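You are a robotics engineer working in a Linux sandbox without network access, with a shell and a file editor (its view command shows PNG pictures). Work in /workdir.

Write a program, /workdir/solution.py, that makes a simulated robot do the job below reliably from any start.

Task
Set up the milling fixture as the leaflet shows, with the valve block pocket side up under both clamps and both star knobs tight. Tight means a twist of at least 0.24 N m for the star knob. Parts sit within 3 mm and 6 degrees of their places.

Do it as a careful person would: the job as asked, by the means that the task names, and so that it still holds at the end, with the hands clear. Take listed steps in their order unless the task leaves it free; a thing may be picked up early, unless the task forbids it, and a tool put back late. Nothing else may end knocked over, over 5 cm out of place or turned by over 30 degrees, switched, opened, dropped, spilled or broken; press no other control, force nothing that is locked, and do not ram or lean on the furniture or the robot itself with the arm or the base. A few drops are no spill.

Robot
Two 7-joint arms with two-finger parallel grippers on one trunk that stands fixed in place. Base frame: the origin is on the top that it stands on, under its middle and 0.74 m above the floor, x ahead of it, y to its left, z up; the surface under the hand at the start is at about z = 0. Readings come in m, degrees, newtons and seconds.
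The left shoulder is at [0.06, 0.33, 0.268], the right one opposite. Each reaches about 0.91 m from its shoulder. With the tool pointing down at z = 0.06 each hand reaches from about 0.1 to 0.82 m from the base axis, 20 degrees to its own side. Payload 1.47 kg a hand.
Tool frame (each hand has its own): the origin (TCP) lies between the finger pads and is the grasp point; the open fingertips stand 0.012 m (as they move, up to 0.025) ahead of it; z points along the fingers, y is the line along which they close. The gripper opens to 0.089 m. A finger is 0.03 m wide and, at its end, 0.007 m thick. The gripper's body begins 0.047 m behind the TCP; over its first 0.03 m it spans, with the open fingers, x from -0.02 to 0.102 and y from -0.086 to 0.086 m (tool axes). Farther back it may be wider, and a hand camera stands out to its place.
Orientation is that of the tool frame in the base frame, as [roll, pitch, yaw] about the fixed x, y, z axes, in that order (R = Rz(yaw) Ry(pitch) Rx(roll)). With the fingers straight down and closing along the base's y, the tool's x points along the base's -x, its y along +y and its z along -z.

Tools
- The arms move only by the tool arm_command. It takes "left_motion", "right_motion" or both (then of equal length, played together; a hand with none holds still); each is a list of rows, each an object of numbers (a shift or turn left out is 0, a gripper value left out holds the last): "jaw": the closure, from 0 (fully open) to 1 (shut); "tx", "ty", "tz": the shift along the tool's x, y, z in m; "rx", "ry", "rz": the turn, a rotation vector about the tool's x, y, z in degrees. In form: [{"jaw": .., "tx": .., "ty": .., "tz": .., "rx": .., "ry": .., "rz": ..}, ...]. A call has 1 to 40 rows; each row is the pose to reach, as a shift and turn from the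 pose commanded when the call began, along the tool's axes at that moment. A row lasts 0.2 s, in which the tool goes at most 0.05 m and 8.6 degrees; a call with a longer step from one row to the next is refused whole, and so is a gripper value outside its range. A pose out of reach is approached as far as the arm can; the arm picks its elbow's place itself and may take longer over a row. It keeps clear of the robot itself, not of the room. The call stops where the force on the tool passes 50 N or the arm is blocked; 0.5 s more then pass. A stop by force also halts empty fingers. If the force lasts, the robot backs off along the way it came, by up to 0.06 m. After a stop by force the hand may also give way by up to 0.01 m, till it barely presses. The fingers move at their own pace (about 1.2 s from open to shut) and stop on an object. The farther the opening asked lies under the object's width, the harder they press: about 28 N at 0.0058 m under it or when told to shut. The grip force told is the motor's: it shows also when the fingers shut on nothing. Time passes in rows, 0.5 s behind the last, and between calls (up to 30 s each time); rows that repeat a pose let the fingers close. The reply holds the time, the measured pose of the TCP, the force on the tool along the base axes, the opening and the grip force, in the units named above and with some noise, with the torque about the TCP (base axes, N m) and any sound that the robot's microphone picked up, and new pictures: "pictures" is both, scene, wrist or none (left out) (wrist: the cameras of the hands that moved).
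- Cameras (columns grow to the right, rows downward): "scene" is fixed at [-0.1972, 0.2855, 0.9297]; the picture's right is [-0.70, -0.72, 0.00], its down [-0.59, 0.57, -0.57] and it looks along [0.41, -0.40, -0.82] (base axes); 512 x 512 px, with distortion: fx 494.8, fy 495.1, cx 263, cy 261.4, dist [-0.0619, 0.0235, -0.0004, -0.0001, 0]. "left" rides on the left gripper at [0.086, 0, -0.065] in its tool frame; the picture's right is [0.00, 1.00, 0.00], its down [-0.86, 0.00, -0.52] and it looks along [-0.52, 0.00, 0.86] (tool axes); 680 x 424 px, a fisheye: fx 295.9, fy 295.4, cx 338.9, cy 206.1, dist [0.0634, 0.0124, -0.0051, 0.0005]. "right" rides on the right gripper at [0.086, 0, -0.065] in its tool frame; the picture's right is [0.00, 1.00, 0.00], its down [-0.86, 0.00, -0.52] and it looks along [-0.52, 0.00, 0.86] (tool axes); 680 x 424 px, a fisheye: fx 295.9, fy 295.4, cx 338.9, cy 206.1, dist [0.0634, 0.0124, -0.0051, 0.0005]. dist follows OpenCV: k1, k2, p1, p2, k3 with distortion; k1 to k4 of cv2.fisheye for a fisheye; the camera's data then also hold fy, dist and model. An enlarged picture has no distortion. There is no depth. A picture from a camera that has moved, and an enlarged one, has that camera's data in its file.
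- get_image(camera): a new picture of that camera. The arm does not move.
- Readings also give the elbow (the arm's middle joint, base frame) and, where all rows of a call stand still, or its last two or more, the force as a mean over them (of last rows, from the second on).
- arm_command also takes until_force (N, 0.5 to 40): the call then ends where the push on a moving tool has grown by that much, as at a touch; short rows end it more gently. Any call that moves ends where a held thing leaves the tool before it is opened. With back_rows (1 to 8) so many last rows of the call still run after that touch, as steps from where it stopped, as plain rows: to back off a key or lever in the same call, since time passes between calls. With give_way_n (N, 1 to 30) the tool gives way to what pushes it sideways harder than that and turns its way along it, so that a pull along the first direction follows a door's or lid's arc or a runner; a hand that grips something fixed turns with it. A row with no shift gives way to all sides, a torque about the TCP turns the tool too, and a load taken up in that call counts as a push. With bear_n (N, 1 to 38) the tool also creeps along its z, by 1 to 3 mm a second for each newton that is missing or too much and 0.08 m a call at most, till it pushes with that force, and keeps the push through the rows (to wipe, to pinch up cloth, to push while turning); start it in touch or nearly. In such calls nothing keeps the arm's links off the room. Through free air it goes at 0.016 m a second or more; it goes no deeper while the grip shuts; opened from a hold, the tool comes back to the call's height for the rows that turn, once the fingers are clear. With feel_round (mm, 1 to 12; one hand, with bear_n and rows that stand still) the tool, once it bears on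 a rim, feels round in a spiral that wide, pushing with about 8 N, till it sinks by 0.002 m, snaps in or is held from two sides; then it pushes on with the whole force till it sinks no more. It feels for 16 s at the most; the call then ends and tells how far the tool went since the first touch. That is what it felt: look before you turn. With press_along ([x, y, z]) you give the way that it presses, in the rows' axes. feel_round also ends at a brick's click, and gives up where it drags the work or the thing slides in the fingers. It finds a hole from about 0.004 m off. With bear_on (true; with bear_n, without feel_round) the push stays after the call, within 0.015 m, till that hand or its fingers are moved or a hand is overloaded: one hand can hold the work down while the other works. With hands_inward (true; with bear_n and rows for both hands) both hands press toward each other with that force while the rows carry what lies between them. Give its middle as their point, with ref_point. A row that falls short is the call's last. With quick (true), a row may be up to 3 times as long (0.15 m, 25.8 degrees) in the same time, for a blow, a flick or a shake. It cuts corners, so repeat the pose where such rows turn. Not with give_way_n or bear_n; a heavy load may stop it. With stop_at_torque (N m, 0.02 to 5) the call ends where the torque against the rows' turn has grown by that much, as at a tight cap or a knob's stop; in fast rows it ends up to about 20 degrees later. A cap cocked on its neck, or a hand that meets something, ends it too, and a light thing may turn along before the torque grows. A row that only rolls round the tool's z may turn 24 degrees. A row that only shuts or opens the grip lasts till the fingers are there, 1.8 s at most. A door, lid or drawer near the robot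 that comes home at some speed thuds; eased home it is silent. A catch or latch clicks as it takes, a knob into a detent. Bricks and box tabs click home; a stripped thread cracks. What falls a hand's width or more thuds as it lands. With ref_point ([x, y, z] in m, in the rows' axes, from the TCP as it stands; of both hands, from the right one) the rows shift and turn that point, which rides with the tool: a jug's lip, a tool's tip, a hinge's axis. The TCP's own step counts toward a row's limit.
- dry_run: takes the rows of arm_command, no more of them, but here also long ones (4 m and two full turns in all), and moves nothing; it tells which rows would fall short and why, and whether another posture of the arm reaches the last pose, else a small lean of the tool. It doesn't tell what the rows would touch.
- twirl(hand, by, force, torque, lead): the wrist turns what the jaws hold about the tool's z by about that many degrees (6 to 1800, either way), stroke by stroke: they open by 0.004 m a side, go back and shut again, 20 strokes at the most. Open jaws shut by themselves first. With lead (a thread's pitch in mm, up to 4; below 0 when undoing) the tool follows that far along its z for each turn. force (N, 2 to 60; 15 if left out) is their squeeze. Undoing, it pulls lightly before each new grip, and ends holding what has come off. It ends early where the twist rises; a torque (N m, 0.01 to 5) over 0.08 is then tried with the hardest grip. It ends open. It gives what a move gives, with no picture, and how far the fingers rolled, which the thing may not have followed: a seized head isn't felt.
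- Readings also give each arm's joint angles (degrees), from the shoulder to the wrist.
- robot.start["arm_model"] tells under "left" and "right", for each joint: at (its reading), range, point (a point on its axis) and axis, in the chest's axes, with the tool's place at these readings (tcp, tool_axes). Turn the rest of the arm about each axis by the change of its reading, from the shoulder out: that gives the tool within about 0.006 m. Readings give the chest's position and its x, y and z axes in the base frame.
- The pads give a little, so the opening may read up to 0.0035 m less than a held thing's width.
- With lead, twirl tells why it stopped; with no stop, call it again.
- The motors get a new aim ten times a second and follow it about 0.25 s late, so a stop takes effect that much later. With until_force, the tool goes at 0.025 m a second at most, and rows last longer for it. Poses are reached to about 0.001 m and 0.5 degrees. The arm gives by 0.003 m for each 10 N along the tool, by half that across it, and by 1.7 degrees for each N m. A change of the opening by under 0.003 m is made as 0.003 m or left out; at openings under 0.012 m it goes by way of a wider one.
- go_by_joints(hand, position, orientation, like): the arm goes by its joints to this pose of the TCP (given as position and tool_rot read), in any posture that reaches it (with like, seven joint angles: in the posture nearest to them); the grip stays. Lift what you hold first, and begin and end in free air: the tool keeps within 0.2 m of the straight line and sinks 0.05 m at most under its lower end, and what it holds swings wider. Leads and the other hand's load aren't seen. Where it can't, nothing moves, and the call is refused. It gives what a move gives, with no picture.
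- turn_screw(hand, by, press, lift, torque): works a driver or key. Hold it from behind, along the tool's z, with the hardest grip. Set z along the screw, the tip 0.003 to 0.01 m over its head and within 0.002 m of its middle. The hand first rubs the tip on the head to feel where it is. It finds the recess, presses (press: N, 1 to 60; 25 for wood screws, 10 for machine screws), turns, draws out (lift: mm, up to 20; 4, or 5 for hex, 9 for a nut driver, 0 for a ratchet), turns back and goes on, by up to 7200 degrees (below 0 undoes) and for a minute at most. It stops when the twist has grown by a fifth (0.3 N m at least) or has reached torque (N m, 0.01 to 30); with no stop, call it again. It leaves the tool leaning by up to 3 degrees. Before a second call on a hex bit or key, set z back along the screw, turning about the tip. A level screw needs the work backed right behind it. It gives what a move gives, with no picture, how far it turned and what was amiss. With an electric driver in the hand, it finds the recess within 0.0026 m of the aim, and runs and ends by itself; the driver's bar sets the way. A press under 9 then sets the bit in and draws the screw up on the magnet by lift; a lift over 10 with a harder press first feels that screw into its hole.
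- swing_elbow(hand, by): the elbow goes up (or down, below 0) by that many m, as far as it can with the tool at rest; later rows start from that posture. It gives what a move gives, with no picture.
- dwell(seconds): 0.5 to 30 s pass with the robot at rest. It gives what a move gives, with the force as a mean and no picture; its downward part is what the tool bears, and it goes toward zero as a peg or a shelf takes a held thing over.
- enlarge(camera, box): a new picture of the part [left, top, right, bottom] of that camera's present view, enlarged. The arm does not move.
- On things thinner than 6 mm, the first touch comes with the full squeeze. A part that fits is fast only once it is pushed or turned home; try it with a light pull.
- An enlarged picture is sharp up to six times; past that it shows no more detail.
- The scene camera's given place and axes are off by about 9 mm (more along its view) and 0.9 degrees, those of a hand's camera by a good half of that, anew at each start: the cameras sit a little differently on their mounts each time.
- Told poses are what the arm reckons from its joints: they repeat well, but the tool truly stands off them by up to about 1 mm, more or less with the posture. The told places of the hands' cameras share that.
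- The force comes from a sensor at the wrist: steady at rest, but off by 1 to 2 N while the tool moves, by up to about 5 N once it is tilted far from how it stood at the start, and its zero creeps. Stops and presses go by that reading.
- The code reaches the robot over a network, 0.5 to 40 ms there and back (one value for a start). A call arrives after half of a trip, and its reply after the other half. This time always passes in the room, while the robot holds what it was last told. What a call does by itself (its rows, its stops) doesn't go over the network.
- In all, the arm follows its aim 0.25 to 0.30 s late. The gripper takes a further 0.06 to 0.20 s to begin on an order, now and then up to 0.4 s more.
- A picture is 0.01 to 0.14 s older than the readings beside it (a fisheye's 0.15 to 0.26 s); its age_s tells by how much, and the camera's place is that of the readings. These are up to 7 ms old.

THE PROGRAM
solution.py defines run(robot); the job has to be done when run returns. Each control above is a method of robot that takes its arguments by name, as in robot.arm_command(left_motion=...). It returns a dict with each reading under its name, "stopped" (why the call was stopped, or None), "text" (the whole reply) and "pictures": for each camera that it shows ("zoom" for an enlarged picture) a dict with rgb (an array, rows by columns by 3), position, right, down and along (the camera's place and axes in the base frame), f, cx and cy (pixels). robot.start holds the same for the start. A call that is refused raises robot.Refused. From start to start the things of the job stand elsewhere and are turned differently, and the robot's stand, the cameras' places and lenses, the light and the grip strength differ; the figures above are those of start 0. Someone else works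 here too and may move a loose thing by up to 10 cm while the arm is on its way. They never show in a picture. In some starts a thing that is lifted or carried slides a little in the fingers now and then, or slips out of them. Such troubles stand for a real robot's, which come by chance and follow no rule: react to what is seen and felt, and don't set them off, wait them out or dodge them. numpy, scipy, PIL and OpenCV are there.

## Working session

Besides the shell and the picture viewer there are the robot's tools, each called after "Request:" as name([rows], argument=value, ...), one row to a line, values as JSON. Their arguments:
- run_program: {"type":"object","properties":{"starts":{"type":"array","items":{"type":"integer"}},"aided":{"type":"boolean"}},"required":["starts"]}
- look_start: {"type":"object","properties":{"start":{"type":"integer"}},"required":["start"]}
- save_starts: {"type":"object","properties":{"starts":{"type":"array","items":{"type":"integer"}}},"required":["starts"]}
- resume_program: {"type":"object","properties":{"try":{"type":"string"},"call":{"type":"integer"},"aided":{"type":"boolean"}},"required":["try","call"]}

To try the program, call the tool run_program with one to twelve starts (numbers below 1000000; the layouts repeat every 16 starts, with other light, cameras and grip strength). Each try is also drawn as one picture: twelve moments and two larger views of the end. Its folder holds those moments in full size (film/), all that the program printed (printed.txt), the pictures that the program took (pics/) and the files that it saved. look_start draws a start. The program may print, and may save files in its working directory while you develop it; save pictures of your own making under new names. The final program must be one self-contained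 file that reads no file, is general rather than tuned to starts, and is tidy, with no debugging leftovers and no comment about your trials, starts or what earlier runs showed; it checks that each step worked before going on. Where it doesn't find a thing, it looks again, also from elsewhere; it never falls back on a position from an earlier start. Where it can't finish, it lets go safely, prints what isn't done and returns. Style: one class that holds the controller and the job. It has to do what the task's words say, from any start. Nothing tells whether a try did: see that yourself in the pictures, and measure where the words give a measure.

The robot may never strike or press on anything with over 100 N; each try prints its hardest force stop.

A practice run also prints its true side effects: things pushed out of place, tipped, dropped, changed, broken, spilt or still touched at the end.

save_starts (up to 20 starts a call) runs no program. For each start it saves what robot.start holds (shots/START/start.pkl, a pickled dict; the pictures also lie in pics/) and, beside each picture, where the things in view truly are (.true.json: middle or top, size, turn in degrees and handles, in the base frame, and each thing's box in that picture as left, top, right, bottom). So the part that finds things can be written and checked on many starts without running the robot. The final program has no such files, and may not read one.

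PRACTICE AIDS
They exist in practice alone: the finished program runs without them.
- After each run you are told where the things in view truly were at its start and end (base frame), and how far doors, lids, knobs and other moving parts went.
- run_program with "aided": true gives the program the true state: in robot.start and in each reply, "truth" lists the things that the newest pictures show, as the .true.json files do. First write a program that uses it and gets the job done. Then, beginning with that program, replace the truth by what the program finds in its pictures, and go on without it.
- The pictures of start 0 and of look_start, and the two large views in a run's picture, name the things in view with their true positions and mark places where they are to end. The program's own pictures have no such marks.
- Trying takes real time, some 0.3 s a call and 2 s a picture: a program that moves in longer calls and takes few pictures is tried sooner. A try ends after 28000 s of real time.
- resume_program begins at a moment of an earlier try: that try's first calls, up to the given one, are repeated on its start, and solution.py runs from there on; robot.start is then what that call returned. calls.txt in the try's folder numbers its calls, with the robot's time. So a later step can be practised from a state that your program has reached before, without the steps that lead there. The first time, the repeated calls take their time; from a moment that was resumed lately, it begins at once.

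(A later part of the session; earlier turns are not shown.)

Request:
run_program(starts=[1,4,7,12])

```text
start 1: the program ran to its end; ended at 283 s after 175 calls; force stops 0; side effects: none; picture: runs/022_start1/film.png
truly, at the start (base frame, m): rest button middle [0.421, -0.377, 0.013], turned 175.0 degrees; rest button middle [0.155, -0.341, 0.013], turned -136.0 degrees; rest button middle [0.375, -0.214, 0.013], turned -96.0 degrees; thick locating pin middle [0.214, -0.22, 0.023], turned -97.0 degrees; thin locating pin middle [0.275, -0.332, 0.029], turned -88.0 degrees; tooling ball middle [0.422, -0.208, 0.027], turned 38.0 degrees; valve block middle [0.422, 0.366, 0.012], turned 88.0 degrees; heel post middle [0.397, -0.445, 0.028], turned 2.0 degrees; strap clamp middle [0.163, 0.096, 0.006], turned -114.0 degrees; thick washer middle [0.331, -0.278, 0.032], turned -88.0 degrees; heel post middle [0.191, -0.476, 0.028], turned -95.0 degrees; strap clamp middle [0.403, 0.048, 0.006], turned 125.0 degrees; thick washer middle [0.333, -0.33, 0.032], turned -88.0 degrees; star knob middle [0.438, 0.224, 0.014], turned -160.0 degrees; star knob middle [0.196, 0.232, 0.014], turned -130.0 degrees; leaflet middle [0.558, -0.064, 0.133], turned -88.0 degrees
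truly, at the end (base frame, m): rest button middle [0.298, 0.004, 0.03], turned 126.0 degrees; rest button middle [0.155, -0.341, 0.013], turned -136.0 degrees; rest button middle [0.262, 0.004, 0.03], turned 155.0 degrees; thick locating pin middle [0.214, -0.22, 0.023], turned -97.0 degrees; thin locating pin middle [0.275, -0.332, 0.029], turned -88.0 degrees; tooling ball middle [0.422, -0.208, 0.027], turned 38.0 degrees; valve block middle [0.422, 0.366, 0.012], turned 88.0 degrees; heel post middle [0.397, -0.445, 0.028], turned 2.0 degrees; strap clamp middle [0.163, 0.096, 0.006], turned -114.0 degrees; thick washer middle [0.331, -0.278, 0.032], turned -88.0 degrees; heel post middle [0.191, -0.476, 0.028], turned -95.0 degrees; strap clamp middle [0.403, 0.048, 0.006], turned 125.0 degrees; thick washer middle [0.333, -0.33, 0.032], turned -88.0 degrees; star knob middle [0.438, 0.224, 0.014], turned -160.0 degrees; star knob middle [0.196, 0.232, 0.014], turned -130.0 degrees
Not done: the button cannot be grasped where it lies. Still to be fitted: button, thick pin, thin pin, block, post, post, clamp, clamp, washer, washer, knob, knob, ball.
seated 2 views 37 cpu 59 {'NO ROUTE': 3}

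start 4: the program ran to its end; ended at 1335 s after 709 calls; force stops 9, the hardest at 70 N; side effects: none; picture: runs/022_start4/film.png
truly, at the start (base frame, m): rest button middle [0.378, -0.23, 0.013], turned -10.0 degrees; rest button middle [0.433, -0.518, 0.013], turned -74.0 degrees; rest button middle [0.089, -0.453, 0.013], turned 151.0 degrees; thick locating pin middle [0.061, -0.531, 0.006], turned -82.0 degrees; thin locating pin middle [0.173, -0.532, 0.029], turned -97.0 degrees; tooling ball middle [0.255, -0.64, 0.027], turned -75.0 degrees; valve block middle [0.158, 0.043, 0.012], turned -175.0 degrees; heel post middle [0.066, -0.624, 0.028], turned 121.0 degrees; strap clamp middle [0.239, -0.039, 0.006], turned 18.0 degrees; thick washer middle [0.238, -0.488, 0.032], turned -97.0 degrees; heel post middle [0.175, -0.324, 0.028], turned 95.0 degrees; strap clamp middle [0.249, 0.151, 0.006], turned -85.0 degrees; thick washer middle [0.231, -0.54, 0.032], turned -97.0 degrees; star knob middle [0.353, 0.019, 0.014], turned -145.0 degrees; star knob middle [0.38, -0.283, 0.014], turned -98.0 degrees; fixture parts holder middle [0.17, -0.558, 0.017], turned -97.0 degrees
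truly, at the end (base frame, m): rest button middle [0.262, -0.196, 0.03], turned -131.0 degrees; rest button middle [0.28, -0.304, 0.029], turned -14.0 degrees; rest button middle [0.298, -0.196, 0.029], turned 141.0 degrees; thin locating pin middle [0.268, -0.276, 0.039], turned 0.0 degrees; tooling ball middle [0.149, -0.345, 0.009], turned 111.0 degrees; valve block middle [0.28, -0.25, 0.054], turned -90.0 degrees; heel post middle [0.28, -0.366, 0.045], turned -118.0 degrees; strap clamp middle [0.28, -0.16, 0.072], turned 90.0 degrees; thick washer middle [0.28, -0.166, 0.081], turned -11.0 degrees; heel post middle [0.28, -0.134, 0.045], turned -134.0 degrees; strap clamp middle [0.28, -0.34, 0.072], turned -90.0 degrees; thick washer middle [0.28, -0.333, 0.081], turned -51.0 degrees; star knob middle [0.28, -0.334, 0.098], turned -172.0 degrees; star knob middle [0.28, -0.166, 0.098], turned -28.0 degrees; fixture parts holder middle [0.169, -0.558, 0.017], turned -97.0 degrees
Not done: the ball could not be put down. Still to be fitted: ball.
seated 14 views 96 cpu 150 {'SLIPPED': 1, 'NOT THERE': 16, 'NO ROUTE': 4, 'REFUSED': 28, 'SOUND': 1, ' feel [': 3}

start 7: the program ran to its end; ended at 267 s after 163 calls; force stops 0; side effects: none; picture: runs/022_start7/film.png
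truly, at the start (base frame, m): rest button middle [0.466, -0.346, 0.013], turned -46.0 degrees; rest button middle [0.186, -0.623, 0.013], turned 85.0 degrees; rest button middle [0.171, -0.325, 0.013], turned 179.0 degrees; thick locating pin middle [0.113, -0.568, 0.023], turned -118.0 degrees; thin locating pin middle [0.318, -0.495, 0.029], turned -81.0 degrees; tooling ball middle [0.362, -0.683, 0.027], turned 18.0 degrees; valve block middle [0.144, -0.007, 0.012], turned -41.0 degrees; heel post middle [0.136, -0.469, 0.028], turned 119.0 degrees; strap clamp middle [0.361, 0.187, 0.006], turned -22.0 degrees; thick washer middle [0.367, -0.435, 0.032], turned -81.0 degrees; heel post middle [0.326, -0.667, 0.01], turned -7.0 degrees; strap clamp middle [0.149, -0.242, 0.006], turned 93.0 degrees; thick washer middle [0.375, -0.486, 0.032], turned -81.0 degrees; star knob middle [0.305, -0.089, 0.014], turned -131.0 degrees; star knob middle [0.158, -0.16, 0.014], turned 94.0 degrees; leaflet middle [0.595, -0.301, 0.133], turned -89.0 degrees
truly, at the end (base frame, m): rest button middle [0.262, -0.196, 0.03], turned 115.0 degrees; rest button middle [0.298, -0.196, 0.03], turned 135.0 degrees; rest button middle [0.171, -0.325, 0.013], turned 179.0 degrees; thick locating pin middle [0.113, -0.568, 0.023], turned -118.0 degrees; thin locating pin middle [0.318, -0.495, 0.029], turned -81.0 degrees; tooling ball middle [0.362, -0.683, 0.027], turned 18.0 degrees; valve block middle [0.144, -0.007, 0.012], turned -41.0 degrees; heel post middle [0.136, -0.469, 0.028], turned 119.0 degrees; strap clamp middle [0.361, 0.187, 0.006], turned -22.0 degrees; thick washer middle [0.367, -0.435, 0.032], turned -81.0 degrees; heel post middle [0.326, -0.667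, 0.01], turned -7.0 degrees; strap clamp middle [0.149, -0.242, 0.006], turned 93.0 degrees; thick washer middle [0.375, -0.486, 0.032], turned -81.0 degrees; star knob middle [0.305, -0.089, 0.014], turned -131.0 degrees; star knob middle [0.158, -0.16, 0.014], turned 94.0 degrees
Not done: the button cannot be grasped where it lies. Still to be fitted: button, thick pin, thin pin, block, post, post, clamp, clamp, washer, washer, knob, knob, ball.
seated 2 views 38 cpu 55 {}

start 12: the program ran to its end; ended at 1426 s after 1139 calls; force stops 0; side effects: none; picture: runs/022_start12/film.png
truly, at the start (base frame, m): rest button middle [0.247, -0.578, 0.013], turned 8.0 degrees; rest button middle [0.406, -0.416, 0.013], turned -6.0 degrees; rest button middle [0.17, -0.302, 0.013], turned 30.0 degrees; thick locating pin middle [0.124, -0.461, 0.023], turned -48.0 degrees; thin locating pin middle [0.293, -0.393, 0.029], turned -95.0 degrees; tooling ball middle [0.347, -0.561, 0.027], turned 152.0 degrees; valve block middle [0.075, 0.149, 0.012], turned 90.0 degrees; heel post middle [0.325, -0.308, 0.01], turned 87.0 degrees; strap clamp middle [0.418, -0.097, 0.006], turned -23.0 degrees; thick washer middle [0.355, -0.346, 0.032], turned -95.0 degrees; heel post middle [0.402, -0.545, 0.01], turned 56.0 degrees; strap clamp middle [0.126, 0.014, 0.006], turned 40.0 degrees; thick washer middle [0.351, -0.397, 0.032], turned -95.0 degrees; star knob middle [0.591, 0.075, 0.014], turned -9.0 degrees; star knob middle [0.31, 0.091, 0.014], turned -89.0 degrees; fixture parts holder middle [0.291, -0.419, 0.017], turned -95.0 degrees
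truly, at the end (base frame, m): rest button middle [0.28, -0.204, 0.03], turned 117.0 degrees; rest button middle [0.298, -0.096, 0.03], turned -7.0 degrees; rest button middle [0.262, -0.096, 0.03], turned 70.0 degrees; thick locating pin middle [0.268, -0.126, 0.039], turned -8.0 degrees; thin locating pin middle [0.268, -0.176, 0.039], turned -50.0 degrees; tooling ball middle [0.347, -0.561, 0.027], turned 152.0 degrees; valve block middle [0.305, -0.042, 0.042], turned -49.0 degrees; heel post middle [0.325, -0.308, 0.01], turned 87.0 degrees; strap clamp middle [0.418, -0.097, 0.006], turned -23.0 degrees; thick washer middle [0.355, -0.346, 0.032], turned -95.0 degrees; heel post middle [0.402, -0.545, 0.01], turned 56.0 degrees; strap clamp middle [0.126, 0.014, 0.006], turned 40.0 degrees; thick washer middle [0.351, -0.397, 0.032], turned -95.0 degrees; star knob middle [0.591, 0.075, 0.014], turned -9.0 degrees; star knob middle [0.31, 0.091, 0.014], turned -89.0 degrees
Not done: no block was found. Still to be fitted: block, post, post, clamp, clamp, washer, washer, knob, knob, ball.
seated 5 views 202 cpu 338 {'SLIPPED': 1, 'RELAY': 1, 'NOT THERE': 149, 'NOT OUT': 2, 'NO ROUTE': 6, 'REFUSED': 152, 'STOP J': 1, ' feel [': 1}
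```

```bash
cd /workdir && grep -n 'STOP\|NOT \|NO ROUTE\|REFUSED\|SLIP\|RELAY\|SOUND' runs/022_start4/log.txt | cut -c1-270 | head -24; echo ...; W=260 ./L 022_start4 '^[0-9.]* ball' | head -24
```

```text
168:    NOT THERE right <[ 97.  118.9 473.5] yaw 75.7 lean -9.7> <[ 84.3  75.3 187.2] yaw 75.0 lean -10.0> (88.7, 13.9, -5.9, 56.2, 3, 119.6, 8.4) 
172:    NO ROUTE left <[-129.9  659.1  339.7] yaw -163.9 lean 0.0> <[ -21.2 -136.8  186.2] yaw -135.0 lean -10.0>
261:    STOP 237.5 stopped in row 3 (left hand): it sank and bears again, or is held from two sides; the commanded pose is now the measured one <[ 262.5 -194.5   55. ] yaw -119.6 lean 0.6>
349:    STOP 432.1 stopped in row 13 (right hand): the force on the tool passed its limit at 57 N (the readings are from after the stop); the commanded pose is now the measured one <[ 256.1 -143.6  121.1] yaw 67.5 lean -23.4>
350:    STOP 435.1 stopped in row 3 (right hand): the force on the tool passed its limit at 54 N (the readings are from after the stop); the commanded pose is now the measured one <[ 237.  -183.9  120.9] yaw 78.6 lean -26.8>
351:  SLIPPED 436.2 [ 0.2328 -0.192   0.1066]
352:    STOP 437.4 stopped in row 5 (right hand): the held thing left the tool; the commanded pose is now the measured one <[ 240.4 -182.1  158.4] yaw 78.1 lean -25.8>
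579:    NO ROUTE left <[ 279.3 -333.8  139.6] yaw -81.6 lean 0.0> <[-129.9  659.   340. ] yaw 113.5 lean 0.0>
580:    NO ROUTE left <[ 278.9 -331.5  210.9] yaw -81.6 lean 0.1> <[-129.9  659.   340. ] yaw 113.5 lean 0.0>
581:    NO ROUTE left <[ 277.3 -329.3  224.8] yaw -81.6 lean 0.5> <[-129.9  659.   340. ] yaw 113.5 lean 0.0>
588:    REFUSED it found no way there; nothing moved right <[ 258.2 -642.2  135.6] yaw -10.0 lean -9.6> <[ 372.  -378.3  126.2] yaw -3.3 lean -8.9> (-50.7, -6.5, -3.3, 139.4, -9, 54.2, -38.2) [ -7. -14.  -1. 148.  -1.  55.  -4.]
589:    REFUSED it found no way there; nothing moved right <[ 372.3 -377.6  125.5] yaw -3.3 lean -9.2> <[ 338.7 -250.4  120.3] yaw -0.0 lean -10.0> (58.7, -32.6, -65.2, 146.3, -32.1, 63.1, 21.5) [ 14. -18.   0. 153.   3.  55.  12.]
590:    REFUSED it found no way there; nothing moved right <[ 359.8 -308.2  123. ] yaw -1.7 lean -9.4> <[ 321.8 -325.7  268.5] yaw -0.4 lean 5.2> (100, -106.7, -66.6, 142.5, -72, 121.2, 67.6) [ 61. -66. -36. 147. -38.  91.  42.]
591:    REFUSED it found no way there; nothing moved right <[ 357.5 -335.2  171.8] yaw -3.8 lean -4.9> <[ 301.8 -322.6  293.1] yaw 1.3 lean 7.6> (103.9, -111.1, -53.8, 141.3, -69.4, 131.6, 70.9) [ 64. -70. -30. 146. -38.  98.  45.]
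592:    NOT THERE right <[ 357.5 -335.6  171.8] yaw -3.8 lean -4.6> <[ 338.7 -250.4   90.3] yaw -0.0 lean -10.0> (103.7, -111.2, -53.8, 141.6, -69.6, 131.5, 70.8) so far: 2, the hardest at 57 N
594:    REFUSED it found no way there; nothing moved right <[ 357.5 -335.6  171.8] yaw -3.8 lean -4.6> <[ 319.5 -309.2  290.8] yaw 39.6 lean 7.0> (103.7, -111.2, -53.8, 141.6, -69.6, 131.5, 70.8) [ 66. -70. -28. 150. -43.  93.  10.]
595:    NOT THERE right <[ 357.5 -335.6  171.8] yaw -3.8 lean -4.6> <[ 334.9 -246.7   90.3] yaw 90.0 lean -10.0> (103.7, -111.2, -53.8, 141.6, -69.6, 131.6, 70.8) so far: 2, the hardest at 57 N
597:    REFUSED it found no way there; nothing moved right <[ 357.5 -335.6  171.8] yaw -3.8 lean -4.6> <[ 291.3 -315.1  286.6] yaw -12.7 lean 6.5> (103.7, -111.2, -53.8, 141.6, -69.6, 131.6, 70.8) [ 63. -72. -30. 148. -35.  97.  59.]
598:    NOT THERE right <[ 357.5 -335.6  171.8] yaw -3.8 lean -4.6> <[ 337.8 -252.8   90.3] yaw -40.0 lean -10.1> (103.7, -111.2, -53.8, 141.6, -69.6, 131.6, 70.8) so far: 2, the hardest at 57 N
600:    REFUSED it found no way there; nothing moved right <[ 357.5 -335.6  171.8] yaw -3.8 lean -4.6> <[ 309.5 -324.1  294.6] yaw 12.3 lean 8.0> (103.7, -111.2, -53.8, 141.6, -69.6, 131.6, 70.8) [ 66. -70. -30. 147. -40.  98.  35.]
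601:    NOT THERE right <[ 357.5 -335.6  171.8] yaw -3.8 lean -4.6> <[ 338.2 -248.6   90.3] yaw 30.0 lean -10.0> (103.7, -111.2, -53.8, 141.5, -69.6, 131.6, 70.8) so far: 2, the hardest at 57 N
603:    REFUSED it found no way there; nothing moved right <[ 357.5 -335.6  171.8] yaw -3.8 lean -4.6> <[ 283.1 -297.   278.3] yaw -31.1 lean 4.4> (103.7, -111.2, -53.8, 141.5, -69.6, 131.6, 70.8) [ 62. -75. -30. 151. -33.  93.  79.]
604:    NOT THERE right <[ 357.5 -335.6  171.8] yaw -3.8 lean -4.6> <[ 334.9 -254.1   90.3] yaw -90.0 lean -10.0> (103.7, -111.2, -53.8, 141.5, -69.6, 131.6, 70.8) so far: 2, the hardest at 57 N
606:    REFUSED it found no way there; nothing moved right <[ 357.5 -335.6  171.8] yaw -3.8 lean -4.6> <[ 328.3 -465.4  318.8] yaw -25.5 lean 5.3> (103.7, -111.2, -53.8, 141.5, -69.6, 131.6, 70.8) [ 15. -43. -21. 136. -28.  85.  26.]
...
1214 ball <[ 254.3 -641.1    0. ] yaw -0.0 z [ 0. -0.  1.]> (right, direct, 2.168, <[ 257.4 -641.7   42.6] yaw -10.0 lean -10.0>, 0.02823, <[ 4.3  0.  42.4] yaw 0.0 lean -10.0>)
    NO ROUTE left <[ 279.3 -333.8  139.6] yaw -81.6 lean 0.0> <[-129.9  659.   340. ] yaw 113.5 lean 0.0>
    NO ROUTE left <[ 278.9 -331.5  210.9] yaw -81.6 lean 0.1> <[-129.9  659.   340. ] yaw 113.5 lean 0.0>
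    NO ROUTE left <[ 277.3 -329.3  224.8] yaw -81.6 lean 0.5> <[-129.9  659.   340. ] yaw 113.5 lean 0.0>
  hover <[ 254.5 -641.2    0.1] yaw -0.0 z [ 0. -0.  1.]> [ 0.24   -0.1297  0.0919] {score=0.6725 share=1 length=233.6}
    feel_to [-0.6126 -0.2125 -0.2469] None (0.1, -0.5, -0.3)
  grip 0.018 0.018 28.3 (0.1, -0.3, -0.5)
  place {tool=<[ 338.7 -250.4   59.3] yaw -0.0 lean -10.0> cost=0.2835 index=27 opening=0.03 target=<[ 334.9 -250.4   16.7] yaw -0.0 z [ 0.001 -0.001  1.   ]>}
    REFUSED it found no way there; nothing moved right <[ 258.2 -642.2  135.6] yaw -10.0 lean -9.6> <[ 372.  -378.3  126.2] yaw -3.3 lean -8.9> (-50.7, -6.5, -3.3, 139.4, -9, 54.2, -38.2) [ -7. -14.  -1. 148.  -1.  55.  -4.]
    REFUSED it found no way there; nothing moved right <[ 372.3 -377.6  125.5] yaw -3.3 lean -9.2> <[ 338.7 -250.4  120.3] yaw -0.0 lean -10.0> (58.7, -32.6, -65.2, 146.3, -32.1, 63.1, 21.5) [ 14. -18.   0. 153.   3.  55.  12.]
    REFUSED it found no way there; nothing moved right <[ 359.8 -308.2  123. ] yaw -1.7 lean -9.4> <[ 321.8 -325.7  268.5] yaw -0.4 lean 5.2> (100, -106.7, -66.6, 142.5, -72, 121.2, 67.6) [ 61. -66. -36. 147. -38.  91.  42.]
    REFUSED it found no way there; nothing moved right <[ 357.5 -335.2  171.8] yaw -3.8 lean -4.9> <[ 301.8 -322.6  293.1] yaw 1.3 lean 7.6> (103.9, -111.1, -53.8, 141.3, -69.4, 131.6, 70.9) [ 64. -70. -30. 146. -38.  98.  45.]
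    NOT THERE right <[ 357.5 -335.6  171.8] yaw -3.8 lean -4.6> <[ 338.7 -250.4   90.3] yaw -0.0 lean -10.0> (103.7, -111.2, -53.8, 141.6, -69.6, 131.5, 70.8) so far: 2, the hardest at 57 N
  place {tool=<[ 334.9 -246.7   59.3] yaw 90.0 lean -10.0> cost=1.567 index=0 opening=0.02749 target=<[ 334.9 -250.4   16.7] yaw 90.0 z [ 0.001 -0.001  1.   ]>}
    REFUSED it found no way there; nothing moved right <[ 357.5 -335.6  171.8] yaw -3.8 lean -4.6> <[ 319.5 -309.2  290.8] yaw 39.6 lean 7.0> (103.7, -111.2, -53.8, 141.6, -69.6, 131.5, 70.8) [ 66. -70. -28. 150. -43.  93.  10.]
    NOT THERE right <[ 357.5 -335.6  171.8] yaw -3.8 lean -4.6> <[ 334.9 -246.7   90.3] yaw 90.0 lean -10.0> (103.7, -111.2, -53.8, 141.6, -69.6, 131.6, 70.8) so far: 2, the hardest at 57 N
  place {tool=<[ 337.8 -252.8   59.3] yaw -40.0 lean -10.1> cost=2.169 index=23 opening=0.024 target=<[ 334.9 -250.4   16.7] yaw -40.0 z [ 0.001 -0.001  1.   ]>}
    REFUSED it found no way there; nothing moved right <[ 357.5 -335.6  171.8] yaw -3.8 lean -4.6> <[ 291.3 -315.1  286.6] yaw -12.7 lean 6.5> (103.7, -111.2, -53.8, 141.6, -69.6, 131.6, 70.8) [ 63. -72. -30. 148. -35.  97.  59.]
    NOT THERE right <[ 357.5 -335.6  171.8] yaw -3.8 lean -4.6> <[ 337.8 -252.8   90.3] yaw -40.0 lean -10.1> (103.7, -111.2, -53.8, 141.6, -69.6, 131.6, 70.8) so far: 2, the hardest at 57 N
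  place {tool=<[ 338.2 -248.6   59.3] yaw 30.0 lean -10.0> cost=2.364 index=30 opening=0.02802 target=<[ 334.9 -250.4   16.7] yaw 30.0 z [ 0.001 -0.001  1.   ]>}
    REFUSED it found no way there; nothing moved right <[ 357.5 -335.6  171.8] yaw -3.8 lean -4.6> <[ 309.5 -324.1  294.6] yaw 12.3 lean 8.0> (103.7, -111.2, -53.8, 141.6, -69.6, 131.6, 70.8) [ 66. -70. -30. 147. -40.  98.  35.]
    NOT THERE right <[ 357.5 -335.6  171.8] yaw -3.8 lean -4.6> <[ 338.2 -248.6   90.3] yaw 30.0 lean -10.0> (103.7, -111.2, -53.8, 141.5, -69.6, 131.6, 70.8) so far: 2, the hardest at 57 N
  place {tool=<[ 334.9 -254.1   59.3] yaw -90.0 lean -10.0> cost=2.732 index=18 opening=0.02749 target=<[ 334.9 -250.4   16.7] yaw -90.0 z [ 0.001 -0.001  1.   ]>}
    REFUSED it found no way there; nothing moved right <[ 357.5 -335.6  171.8] yaw -3.8 lean -4.6> <[ 283.1 -297.   278.3] yaw -31.1 lean 4.4> (103.7, -111.2, -53.8, 141.5, -69.6, 131.6, 70.8) [ 62. -75. -30. 151. -33.  93.  79.]
```

```bash
cd /workdir && W=260 ./L 022_start12 '^[0-9.]* block' | head -34;  W=260 ./L 022_start1 | grep -B2 -A1 'NO ROUTE'
```

```text
1072 block <[ 74.3 148.7   0. ] yaw -90.2 z [ 0. -0.  1.]> (right, direct, 2.912, <[ 74.2 142.7  23.1] yaw 89.8 lean 0.0>, 0.068, <[ 6.   0.  23.1] yaw 180.0 lean 0.0>)
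  hover <[ 74.1 148.8   0.3] yaw -89.6 z [-0.  0.  1.]> [-0.1333  0.0633  0.3349] {score=0.7973 share=1 length=478.8}
    feel_to [ 0.1339  0.2156 -0.0499] None (0.4, -1.5, -0.5)
  grip 0.0561 0.056 22.8 (0.2, -1.5, -0.6)
  place {tool=<[ 279.2 -144.    65.1] yaw -90.0 lean -0.0> cost=1.084 index=0 opening=0.0681 target=<[ 279.2 -150.2   41.8] yaw 90.0 z [-0.001 -0.     1.   ]>}
    STOP J 1094 stopped (right hand): the held thing left the tool; the commanded pose is now the measured one <[291.7 -41.9 148.8] yaw -47.6 lean -1.2>
  SLIPPED 1095 [ 0.2997 -0.0418  0.1454]
    STOP 1096 row 5 (right hand): the held thing left the tool; the commanded pose is now the measured one <[285.6 -46.1 170.6] yaw -47.6 lean -0.9>
    NO ROUTE right <[438.5 346.5 338.3] yaw 60.1 lean 30.9> <[-130.1 -659.2  340. ] yaw -121.9 lean 0.0>
    NO ROUTE right <[427.9 328.7 412.4] yaw 60.1 lean 30.9> <[-130.1 -659.2  340. ] yaw -121.9 lean 0.0>
    NO ROUTE right <[423.5 321.7 434.5] yaw 60.1 lean 31.1> <[-130.1 -659.2  340. ] yaw -121.9 lean 0.0>
    REFUSED it found no way there; nothing moved left <[251.7 697.7 210. ] yaw 149.9 lean -0.1> <[506.7 313.9 282.8] yaw -20.0 lean -1.2> (-57.7, -9.2, -4.6, 130, -0.8, 59.3, 88.1) [ -0.  -2.  -2. 110.   9.  78. -25.]
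    REFUSED it found no way there; nothing moved left <[506.5 313.8 283. ] yaw -19.8 lean -1.1> <[316.9 -54.9 348.7] yaw -165.0 lean 20.0> (101.4, -55.2, -71.9, 107, -41.2, 92.5, 16.4) [  47.    4.    0.   93.   18.   93. -119.]
    REFUSED it found no way there; nothing moved left <[491.7 196.7 299.8] yaw -60.6 lean 4.3> <[307.6 252.6 559.2] yaw -107.8 lean 8.1> (154.6, -102.7, -31.4, 96.9, -81.8, 143.1, 14.5) [112. -60. -19.  95. -42. 123. -39.]
    NOT THERE left <[491.7 197.  299.8] yaw -60.6 lean 4.3> <[316.9 -54.9 348.7] yaw -165.0 lean 20.0> (154.5, -102.7, -31.4, 96.9, -81.8, 143, 14.5) 
    REFUSED it found no way there; nothing moved left <[491.7 197.  299.8] yaw -60.6 lean 4.3> <[315.3 199.  550.3] yaw -66.0 lean 33.1> (154.5, -102.7, -31.4, 96.9, -81.8, 143, 14.5) [114. -69. -18. 109. -47. 106.   7.]
    NOT THERE left <[491.7 197.  299.8] yaw -60.6 lean 4.3> <[290.7 -45.  348.7] yaw -60.0 lean 20.0> (154.5, -102.7, -31.4, 96.9, -81.8, 143, 14.5) 
    REFUSED it found no way there; nothing moved left <[491.7 197.  299.8] yaw -60.6 lean 4.3> <[302.5 244.8 554. ] yaw -104.1 lean 11.2> (154.5, -102.7, -31.4, 96.9, -81.8, 143, 14.5) [110. -62. -19.  98. -41. 120. -34.]
    NOT THERE left <[491.7 197.  299.8] yaw -60.6 lean 4.3> <[315.  -50.7 348.7] yaw -150.0 lean 20.0> (154.5, -102.7, -31.4, 96.9, -81.8, 143, 14.5) 
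    REFUSED it found no way there; nothing moved left <[491.7 197.  299.8] yaw -60.6 lean 4.3> <[287.4 187.1 524.2] yaw -70.3 lean 37.5> (154.5, -102.7, -31.4, 96.9, -81.8, 143, 14.5) [110. -76. -17. 120. -43.  98.   6.]
    NOT THERE left <[491.7 197.  299.8] yaw -60.6 lean 4.3> <[257.6  12.3 339. ] yaw -60.0 lean 31.0> (154.5, -102.7, -31.4, 96.9, -81.8, 143, 14.5) 
    REFUSED it found no way there; nothing moved left <[491.7 197.  299.8] yaw -60.6 lean 4.3> <[315.3 199.  550.3] yaw -66.0 lean 33.1> (154.5, -102.7, -31.4, 96.9, -81.8, 143, 14.5) [114. -69. -18. 109. -47. 106.   7.]
    NOT THERE left <[491.7 197.  299.8] yaw -60.6 lean 4.3> <[290.7 -45.  348.7] yaw -60.0 lean 20.0> (154.5, -102.7, -31.4, 96.9, -81.8, 143, 14.5) 
    REFUSED it found no way there; nothing moved left <[491.7 197.  299.8] yaw -60.6 lean 4.3> <[287.4 187.1 524.2] yaw -70.3 lean 37.5> (154.5, -102.7, -31.4, 96.9, -81.8, 143, 14.5) [110. -76. -17. 120. -43.  98.   6.]
    NOT THERE left <[491.7 197.  299.8] yaw -60.6 lean 4.3> <[257.6  12.3 339. ] yaw -60.0 lean 31.0> (154.5, -102.7, -31.4, 96.9, -81.8, 143, 14.5) 
    REFUSED it found no way there; nothing moved left <[491.7 197.  299.8] yaw -60.6 lean 4.3> <[316.8 191.1 557. ] yaw -57.3 lean 35.3> (154.5, -102.7, -31.4, 96.9, -81.8, 143, 14.5) [114. -67. -18. 110. -49. 105.  17.]
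    NOT THERE left <[491.7 197.  299.8] yaw -60.6 lean 4.3> <[287.1 -47.9 348.7] yaw -45.0 lean 20.0> (154.5, -102.7, -31.4, 96.9, -81.8, 143, 14.5) 
    REFUSED it found no way there; nothing moved left <[491.7 197.  299.8] yaw -60.6 lean 4.3> <[306.  202.9 547. ] yaw -74.6 lean 30.1> (154.5, -102.7, -31.4, 96.9, -81.8, 143, 14.5) [112. -69. -18. 109. -44. 107.  -2.]
    NOT THERE left <[491.7 197.  299.8] yaw -60.6 lean 4.3> <[294.9 -43.1 348.7] yaw -75.0 lean 20.0> (154.5, -102.7, -31.4, 96.9, -81.8, 143, 14.5) 
    REFUSED it found no way there; nothing moved left <[491.7 197.  299.8] yaw -60.6 lean 4.3> <[315.3 199.  550.3] yaw -66.0 lean 33.1> (154.5, -102.7, -31.4, 96.9, -81.8, 143, 14.5) [114. -69. -18. 109. -47. 106.   7.]
    NOT THERE left <[491.7 197.  299.8] yaw -60.6 lean 4.3> <[290.7 -45.  348.7] yaw -60.0 lean 20.0> (154.5, -102.7, -31.4, 96.9, -81.8, 143, 14.5) 
    REFUSED it found no way there; nothing moved left <[491.7 197.  299.8] yaw -60.6 lean 4.3> <[287.4 187.1 524.2] yaw -70.3 lean 37.5> (154.5, -102.7, -31.4, 96.9, -81.8, 143, 14.5) [110. -76. -17. 120. -43.  98.   6.]
    NOT THERE left <[491.7 197.  299.8] yaw -60.6 lean 4.3> <[257.6  12.3 339. ] yaw -60.0 lean 31.0> (154.5, -102.7, -31.4, 96.9, -81.8, 143, 14.5) 
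    REFUSED it found no way there; nothing moved left <[491.7 197.  299.8] yaw -60.6 lean 4.3> <[316.8 191.1 557. ] yaw -57.3 lean 35.3> (154.5, -102.7, -31.4, 96.9, -81.8, 143, 14.5) [114. -67. -18. 110. -49. 105.  17.]
survey {left=<[280.4 -50.4   0.1] yaw 90.0 z [ 0. -0.  1.]> right=<[280.3 -50.8  -0. ] yaw 90.1 z [ 0. -0.  1.]>} leaflet 0.9548 [ 0.462  -0.0695  0.0096] holder [ 0.2765 -0.3581 -0.    ]
    NO ROUTE left <[ 438.6 -348.2  337.3] yaw -60.0 lean 30.8> <[-130.1  659.1  340. ] yaw 121.6 lean 0.0>
    NO ROUTE left <[ 428.2 -331.2  410.5] yaw -60.0 lean 30.8> <[-130.1  659.1  340. ] yaw 121.6 lean 0.0>
    NO ROUTE left <[ 425.1 -325.2  426.6] yaw -60.0 lean 31.0> <[-130.1  659.1  340. ] yaw 121.6 lean 0.0>
182.7 button <[ 375.9 -215.3   -0. ] yaw -0.0 z [-0.  0.  1.]> (left, direct, 3.115, <[ 375.9 -215.3   39.8] yaw -10.0 lean 0.0>, 0.028, <[ 0.   0.  39.8] yaw 0.0 lean 0.0>)
```

```bash
cd /workdir && sed -n '340,362p' runs/022_start4/log.txt | grep -v 'guess\|\[view\|\[snap' | cut -c1-250; grep SOUND runs/022_start4/log.txt; grep -n 'twirl\| feel \[' runs/022_start4/log.txt | cut -c1-260; echo; grep -n 'NO ROUTE\|NOT OUT\|^[0-9.]* [a-z ]*<' runs/022_start12/log.txt | cut -c1-200 | head -20; grep 'STOP.*passed its' runs/022_start4/log.txt | cut -c1-20,40-90,170-260
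```

```text
  seating [-0.0023  0.0819 -0.1385] {score=0.7822 share=0.668 length=59.55}
411.5 block <[156.6  42.7   0. ] yaw 5.4 z [0. 0. 1.]> (right, direct, 2.6, <[165.6  43.6  27.7] yaw 5.4 lean -30.0>, 0.068, <[ 6.   0.  28.5] yaw 0.0 lean -30.0>)
  hover <[158.   42.    0.2] yaw 4.9 z [0. 0. 1.]> [ 1.4179 -0.7249  0.2262] {score=0.883 share=1 length=417}
    feel_to [-0.7515  0.0107  0.3646] None (-0.5, -0.8, 0.8)
  grip 0.0562 0.056 27.8 (0.5, -1.1, 0.6)
  place {tool=<[ 279.  -240.8   69.3] yaw 90.0 lean -30.0> cost=0.7985 index=0 opening=0.0682 target=<[ 278.9 -250.4   41.8] yaw 90.0 z [ 0.001 -0.001  1.   ]>}
    STOP 432.1 stopped in row 13 (right hand): the force on the tool passed its limit at 57 N (the readings are from after the stop); the commanded pose is now the measured one <[ 256.1 -143.6  121.1] yaw 67.5 lean -23.4>
    STOP 435.1 stopped in row 3 (right hand): the force on the tool passed its limit at 54 N (the readings are from after the stop); the commanded pose is now the measured one <[ 237.  -183.9  120.9] yaw 78.6 lean -26.8>
  SLIPPED 436.2 [ 0.2328 -0.192   0.1066]
    STOP 437.4 stopped in row 5 (right hand): the held thing left the tool; the commanded pose is now the measured one <[ 240.4 -182.1  158.4] yaw 78.1 lean -25.8>
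tile [ 0.24 -0.18  0.  ] 1 {'block'}
  blob [ 0.1759 -0.2399  0.025 ] 3339 True False None None
  blob [ 0.2148 -0.1778  0.025 ] 216 True False (thick pin, 1, [ 0.2144 -0.1701  0.053 ], 0.7378, 1.269) False
    SOUND 1323 arm_command heard: thud
262:    feel [ 0.6661  0.7008 -1.1311] 0]]|stopped in row 3 (left hand): it sank and bears again, or is held from two sides; the commanded pose is now the measured one
540:    feel [ 0.445  -0.7184  6.9854] 0.0, 1.0]]|stops so far: 2, the hardest at 57 N
541:    twirl 886.3 <[ 279.6 -166.   126.5] yaw 128.5 lean -0.2> 0.0515 0]]|stops so far: 2, the hardest at 57 N|fingers rolled: 1060.0|strokes: 7
545:    twirl 953.1 <[ 279.6 -166.   123.2] yaw 98.6 lean 0.6> 0.0515 0]]|stops so far: 2, the hardest at 57 N|fingers rolled: 930.0|strokes: 6
549:    twirl 992.5 <[ 279.7 -166.3  123.1] yaw -57.9 lean -0.1> 0.0515 0]]|stops so far: 2, the hardest at 57 N|fingers rolled: 196.0|strokes: 4|stopped: the twist at the wrist rose to the torque asked for
565:    feel [ 0.7965 -0.1909  6.8931] 01, 0.0001, 1.0]]|stops so far: 2, the hardest at 57 N
566:    twirl 1107 <[ 279.  -333.8  118.2] yaw 117.8 lean 1.0> 0.0511 0]]|stops so far: 2, the hardest at 57 N|fingers rolled: 1120.0|strokes: 7
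570:    twirl 1174 <[ 279.8 -334.7  114.9] yaw 117.4 lean 0.2> 0.0511 0]]|stops so far: 2, the hardest at 57 N|fingers rolled: 900.0|strokes: 6
574:    twirl 1211 <[ 279.5 -334.5  113.3] yaw -81.6 lean 0.1> 0.0511 0]]|stops so far: 2, the hardest at 57 N|fingers rolled: 183.0|strokes: 4|stopped: the twist at the wrist rose to the torque asked for

267:    NO ROUTE right <[481.  300.3 338.3] yaw 45.0 lean 30.8> <[-130.1 -659.2  340. ] yaw -136.1 lean 0.0>
268:    NO ROUTE right <[466.5 286.3 411.9] yaw 45.0 lean 30.8> <[-130.1 -659.2  340. ] yaw -136.1 lean 0.0>
269:    NO ROUTE right <[453.  272.4 470.9] yaw 45.1 lean 31.2> <[-130.1 -659.2  340. ] yaw -136.1 lean 0.0>
475:    NOT OUT left <[537.9 186.4 306.9] yaw -25.5 lean -3.2> <[472.1 206.3 307.1] yaw -25.5 lean -3.2>
479:    NOT OUT left <[537.9 186.4 306.9] yaw -25.5 lean -3.1> <[470.9 206.5 306.9] yaw -25.5 lean -3.1>
835:455.3 button <[ 168.9 -302.7   -0. ] yaw 0.0 z [0. 0. 1.]> (right, direct, 7.816, <[ 169.6 -302.4   44.2] yaw 20.0 lean -30.0>, 0.02547, <[21.5  0.  38.6] yaw 0.0 lean -30.0>)
837:  hover <[ 168.3 -302.5    0. ] yaw 0.0 z [ 0. -0.  1.]> [-0.6205  0.1617  0.0437] {score=0.67 share=0.9008 length=113.2}
854:501.4 button <[ 405.9 -417.1   -0. ] yaw -0.0 z [-0.  0.  1.]> (right, direct, 3.094, <[ 409.1 -419.7   42.2] yaw -40.0 lean -10.0>, 0.028, <[ 3.3  0.  42.3] yaw 0.0 lean -10.0>)
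856:  hover <[ 404.7 -416.4   -0. ] yaw -0.0 z [ 0. -0.  1.]> [-1.2071  0.6819 -0.0415] {score=0.8279 share=1 length=124.2}
873:552 button <[ 245.9 -579.    -0. ] yaw -0.0 z [-0.  0.  1.]> (right, direct, 3.636, <[ 248.5 -582.1   42.2] yaw -50.0 lean -10.0>, 0.028, <[ 3.3  0.  42.3] yaw 0.0 lean -10.0>)
875:  hover <[ 245.8 -578.2   -0.1] yaw 0.0 z [ 0. -0.  1.]> [-0.1613  0.7513 -0.0488] {score=0.8424 share=1 length=124.8}
891:587.9 thick pin <[ 343.8 -300.    36. ] yaw 172.4 z [-0.988  0.155  0.   ]> (left, RELAY, 1.43, <[ 321.1 -296.4   58.1] yaw -8.9 lean -0.0>, 0.024, <[23.   0.  22.1] yaw 0.0 lean -90.0>)
893:  hover <[ 345.7 -300.2   36. ] yaw -179.3 z [-1.    -0.002  0.   ]> [ 1.5721 -3.764   0.0036] {score=0.2281 share=0.906 length=98.72}
1372:996.3 thick pin <[ 123.1 -461.3   -0. ] yaw -0.0 z [ 0. -0.  1.]> (right, direct, 3.323, <[ 126.9 -467.9   44.5] yaw -60.0 lean -40.0>, 0.024, <[-6.8  0.   3.8] yaw 180.0 z [0.643 0.    0.766]>)
1374:  hover <[ 123.  -461.7    0.1] yaw -0.0 z [-0. -0.  1.]> [-0.0883 -0.4397  0.1232] {score=0.8371 share=1 length=113.1}
1390:1039 thin pin <[ 292. -393.    6.] yaw -94.7 z [0. 0. 1.]> (right, direct, 1.875, <[ 294.3 -393.6   53. ] yaw -14.7 lean -20.0>, 0.02, <[-1.9  0.   1.8] yaw 180.0 z [0.342 0.    0.94 ]>)
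1392:  hover <[ 291.7 -392.9    6. ] yaw -94.7 z [ 0. -0.  1.]> [-0.2579  0.1165  0.0073] {score=0.8871 share=0.6875 length=58.37}
1408:1072 block <[ 74.3 148.7   0. ] yaw -90.2 z [ 0. -0.  1.]> (right, direct, 2.912, <[ 74.2 142.7  23.1] yaw 89.8 lean 0.0>, 0.068, <[ 6.   0.  23.1] yaw 180.0 lean 0.0>)
1410:  hover <[ 74.1 148.8   0.3] yaw -89.6 z [-0.  0.  1.]> [-0.1333  0.0633  0.3349] {score=0.7973 share=1 length=478.8}
1748:    NO ROUTE right <[438.5 346.5 338.3] yaw 60.1 lean 30.9> <[-130.1 -659.2  340. ] yaw -121.9 lean 0.0>
    STOP 432.1 stopp hand): the force on the tool passed its limit at 5red one <[ 256.1 -143.6  121.1] yaw 67.5 lean -23.4>
    STOP 435.1 stopphand): the force on the tool passed its limit at 54ed one <[ 237.  -183.9  120.9] yaw 78.6 lean -26.8>
    STOP 1250 stoppeand): the force on the tool passed its limit at 52  pose is now the measured one <[ 357.3 -366.1  190.2] yaw -6.9 lean -4.0>
    STOP 1292 stoppeand): the force on the tool passed its limit at 50  pose is now the measured one <[ 354.5 -307.1  154.7] yaw 112.0 lean 5.0>
    STOP 1295 stoppend): the force on the tool passed its limit at 52 Npose is now the measured one <[ 332.9 -334.7  219.4] yaw 117.9 lean 0.9>
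    STOP 1299 stoppeand): the force on the tool passed its limit at 50  pose is now the measured one <[ 326.1 -335.1  258.9] yaw 74.2 lean -0.3>
    STOP 1303 stoppend): the force on the tool passed its limit at 59 Npose is now the measured one <[ 306.4 -328.6  308.7] yaw 30.1 lean 5.8>
    STOP 1306 stoppend): the force on the tool passed its limit at 70 Npose is now the measured one <[ 290.2 -330.3  335.4] yaw 16.6 lean 9.2>
    STOP 1308 stoppeand): the force on the tool passed its limit at 50  pose is now the measured one <[ 269.9 -329.1  354. ] yaw 7.6 lean 11.4>
```

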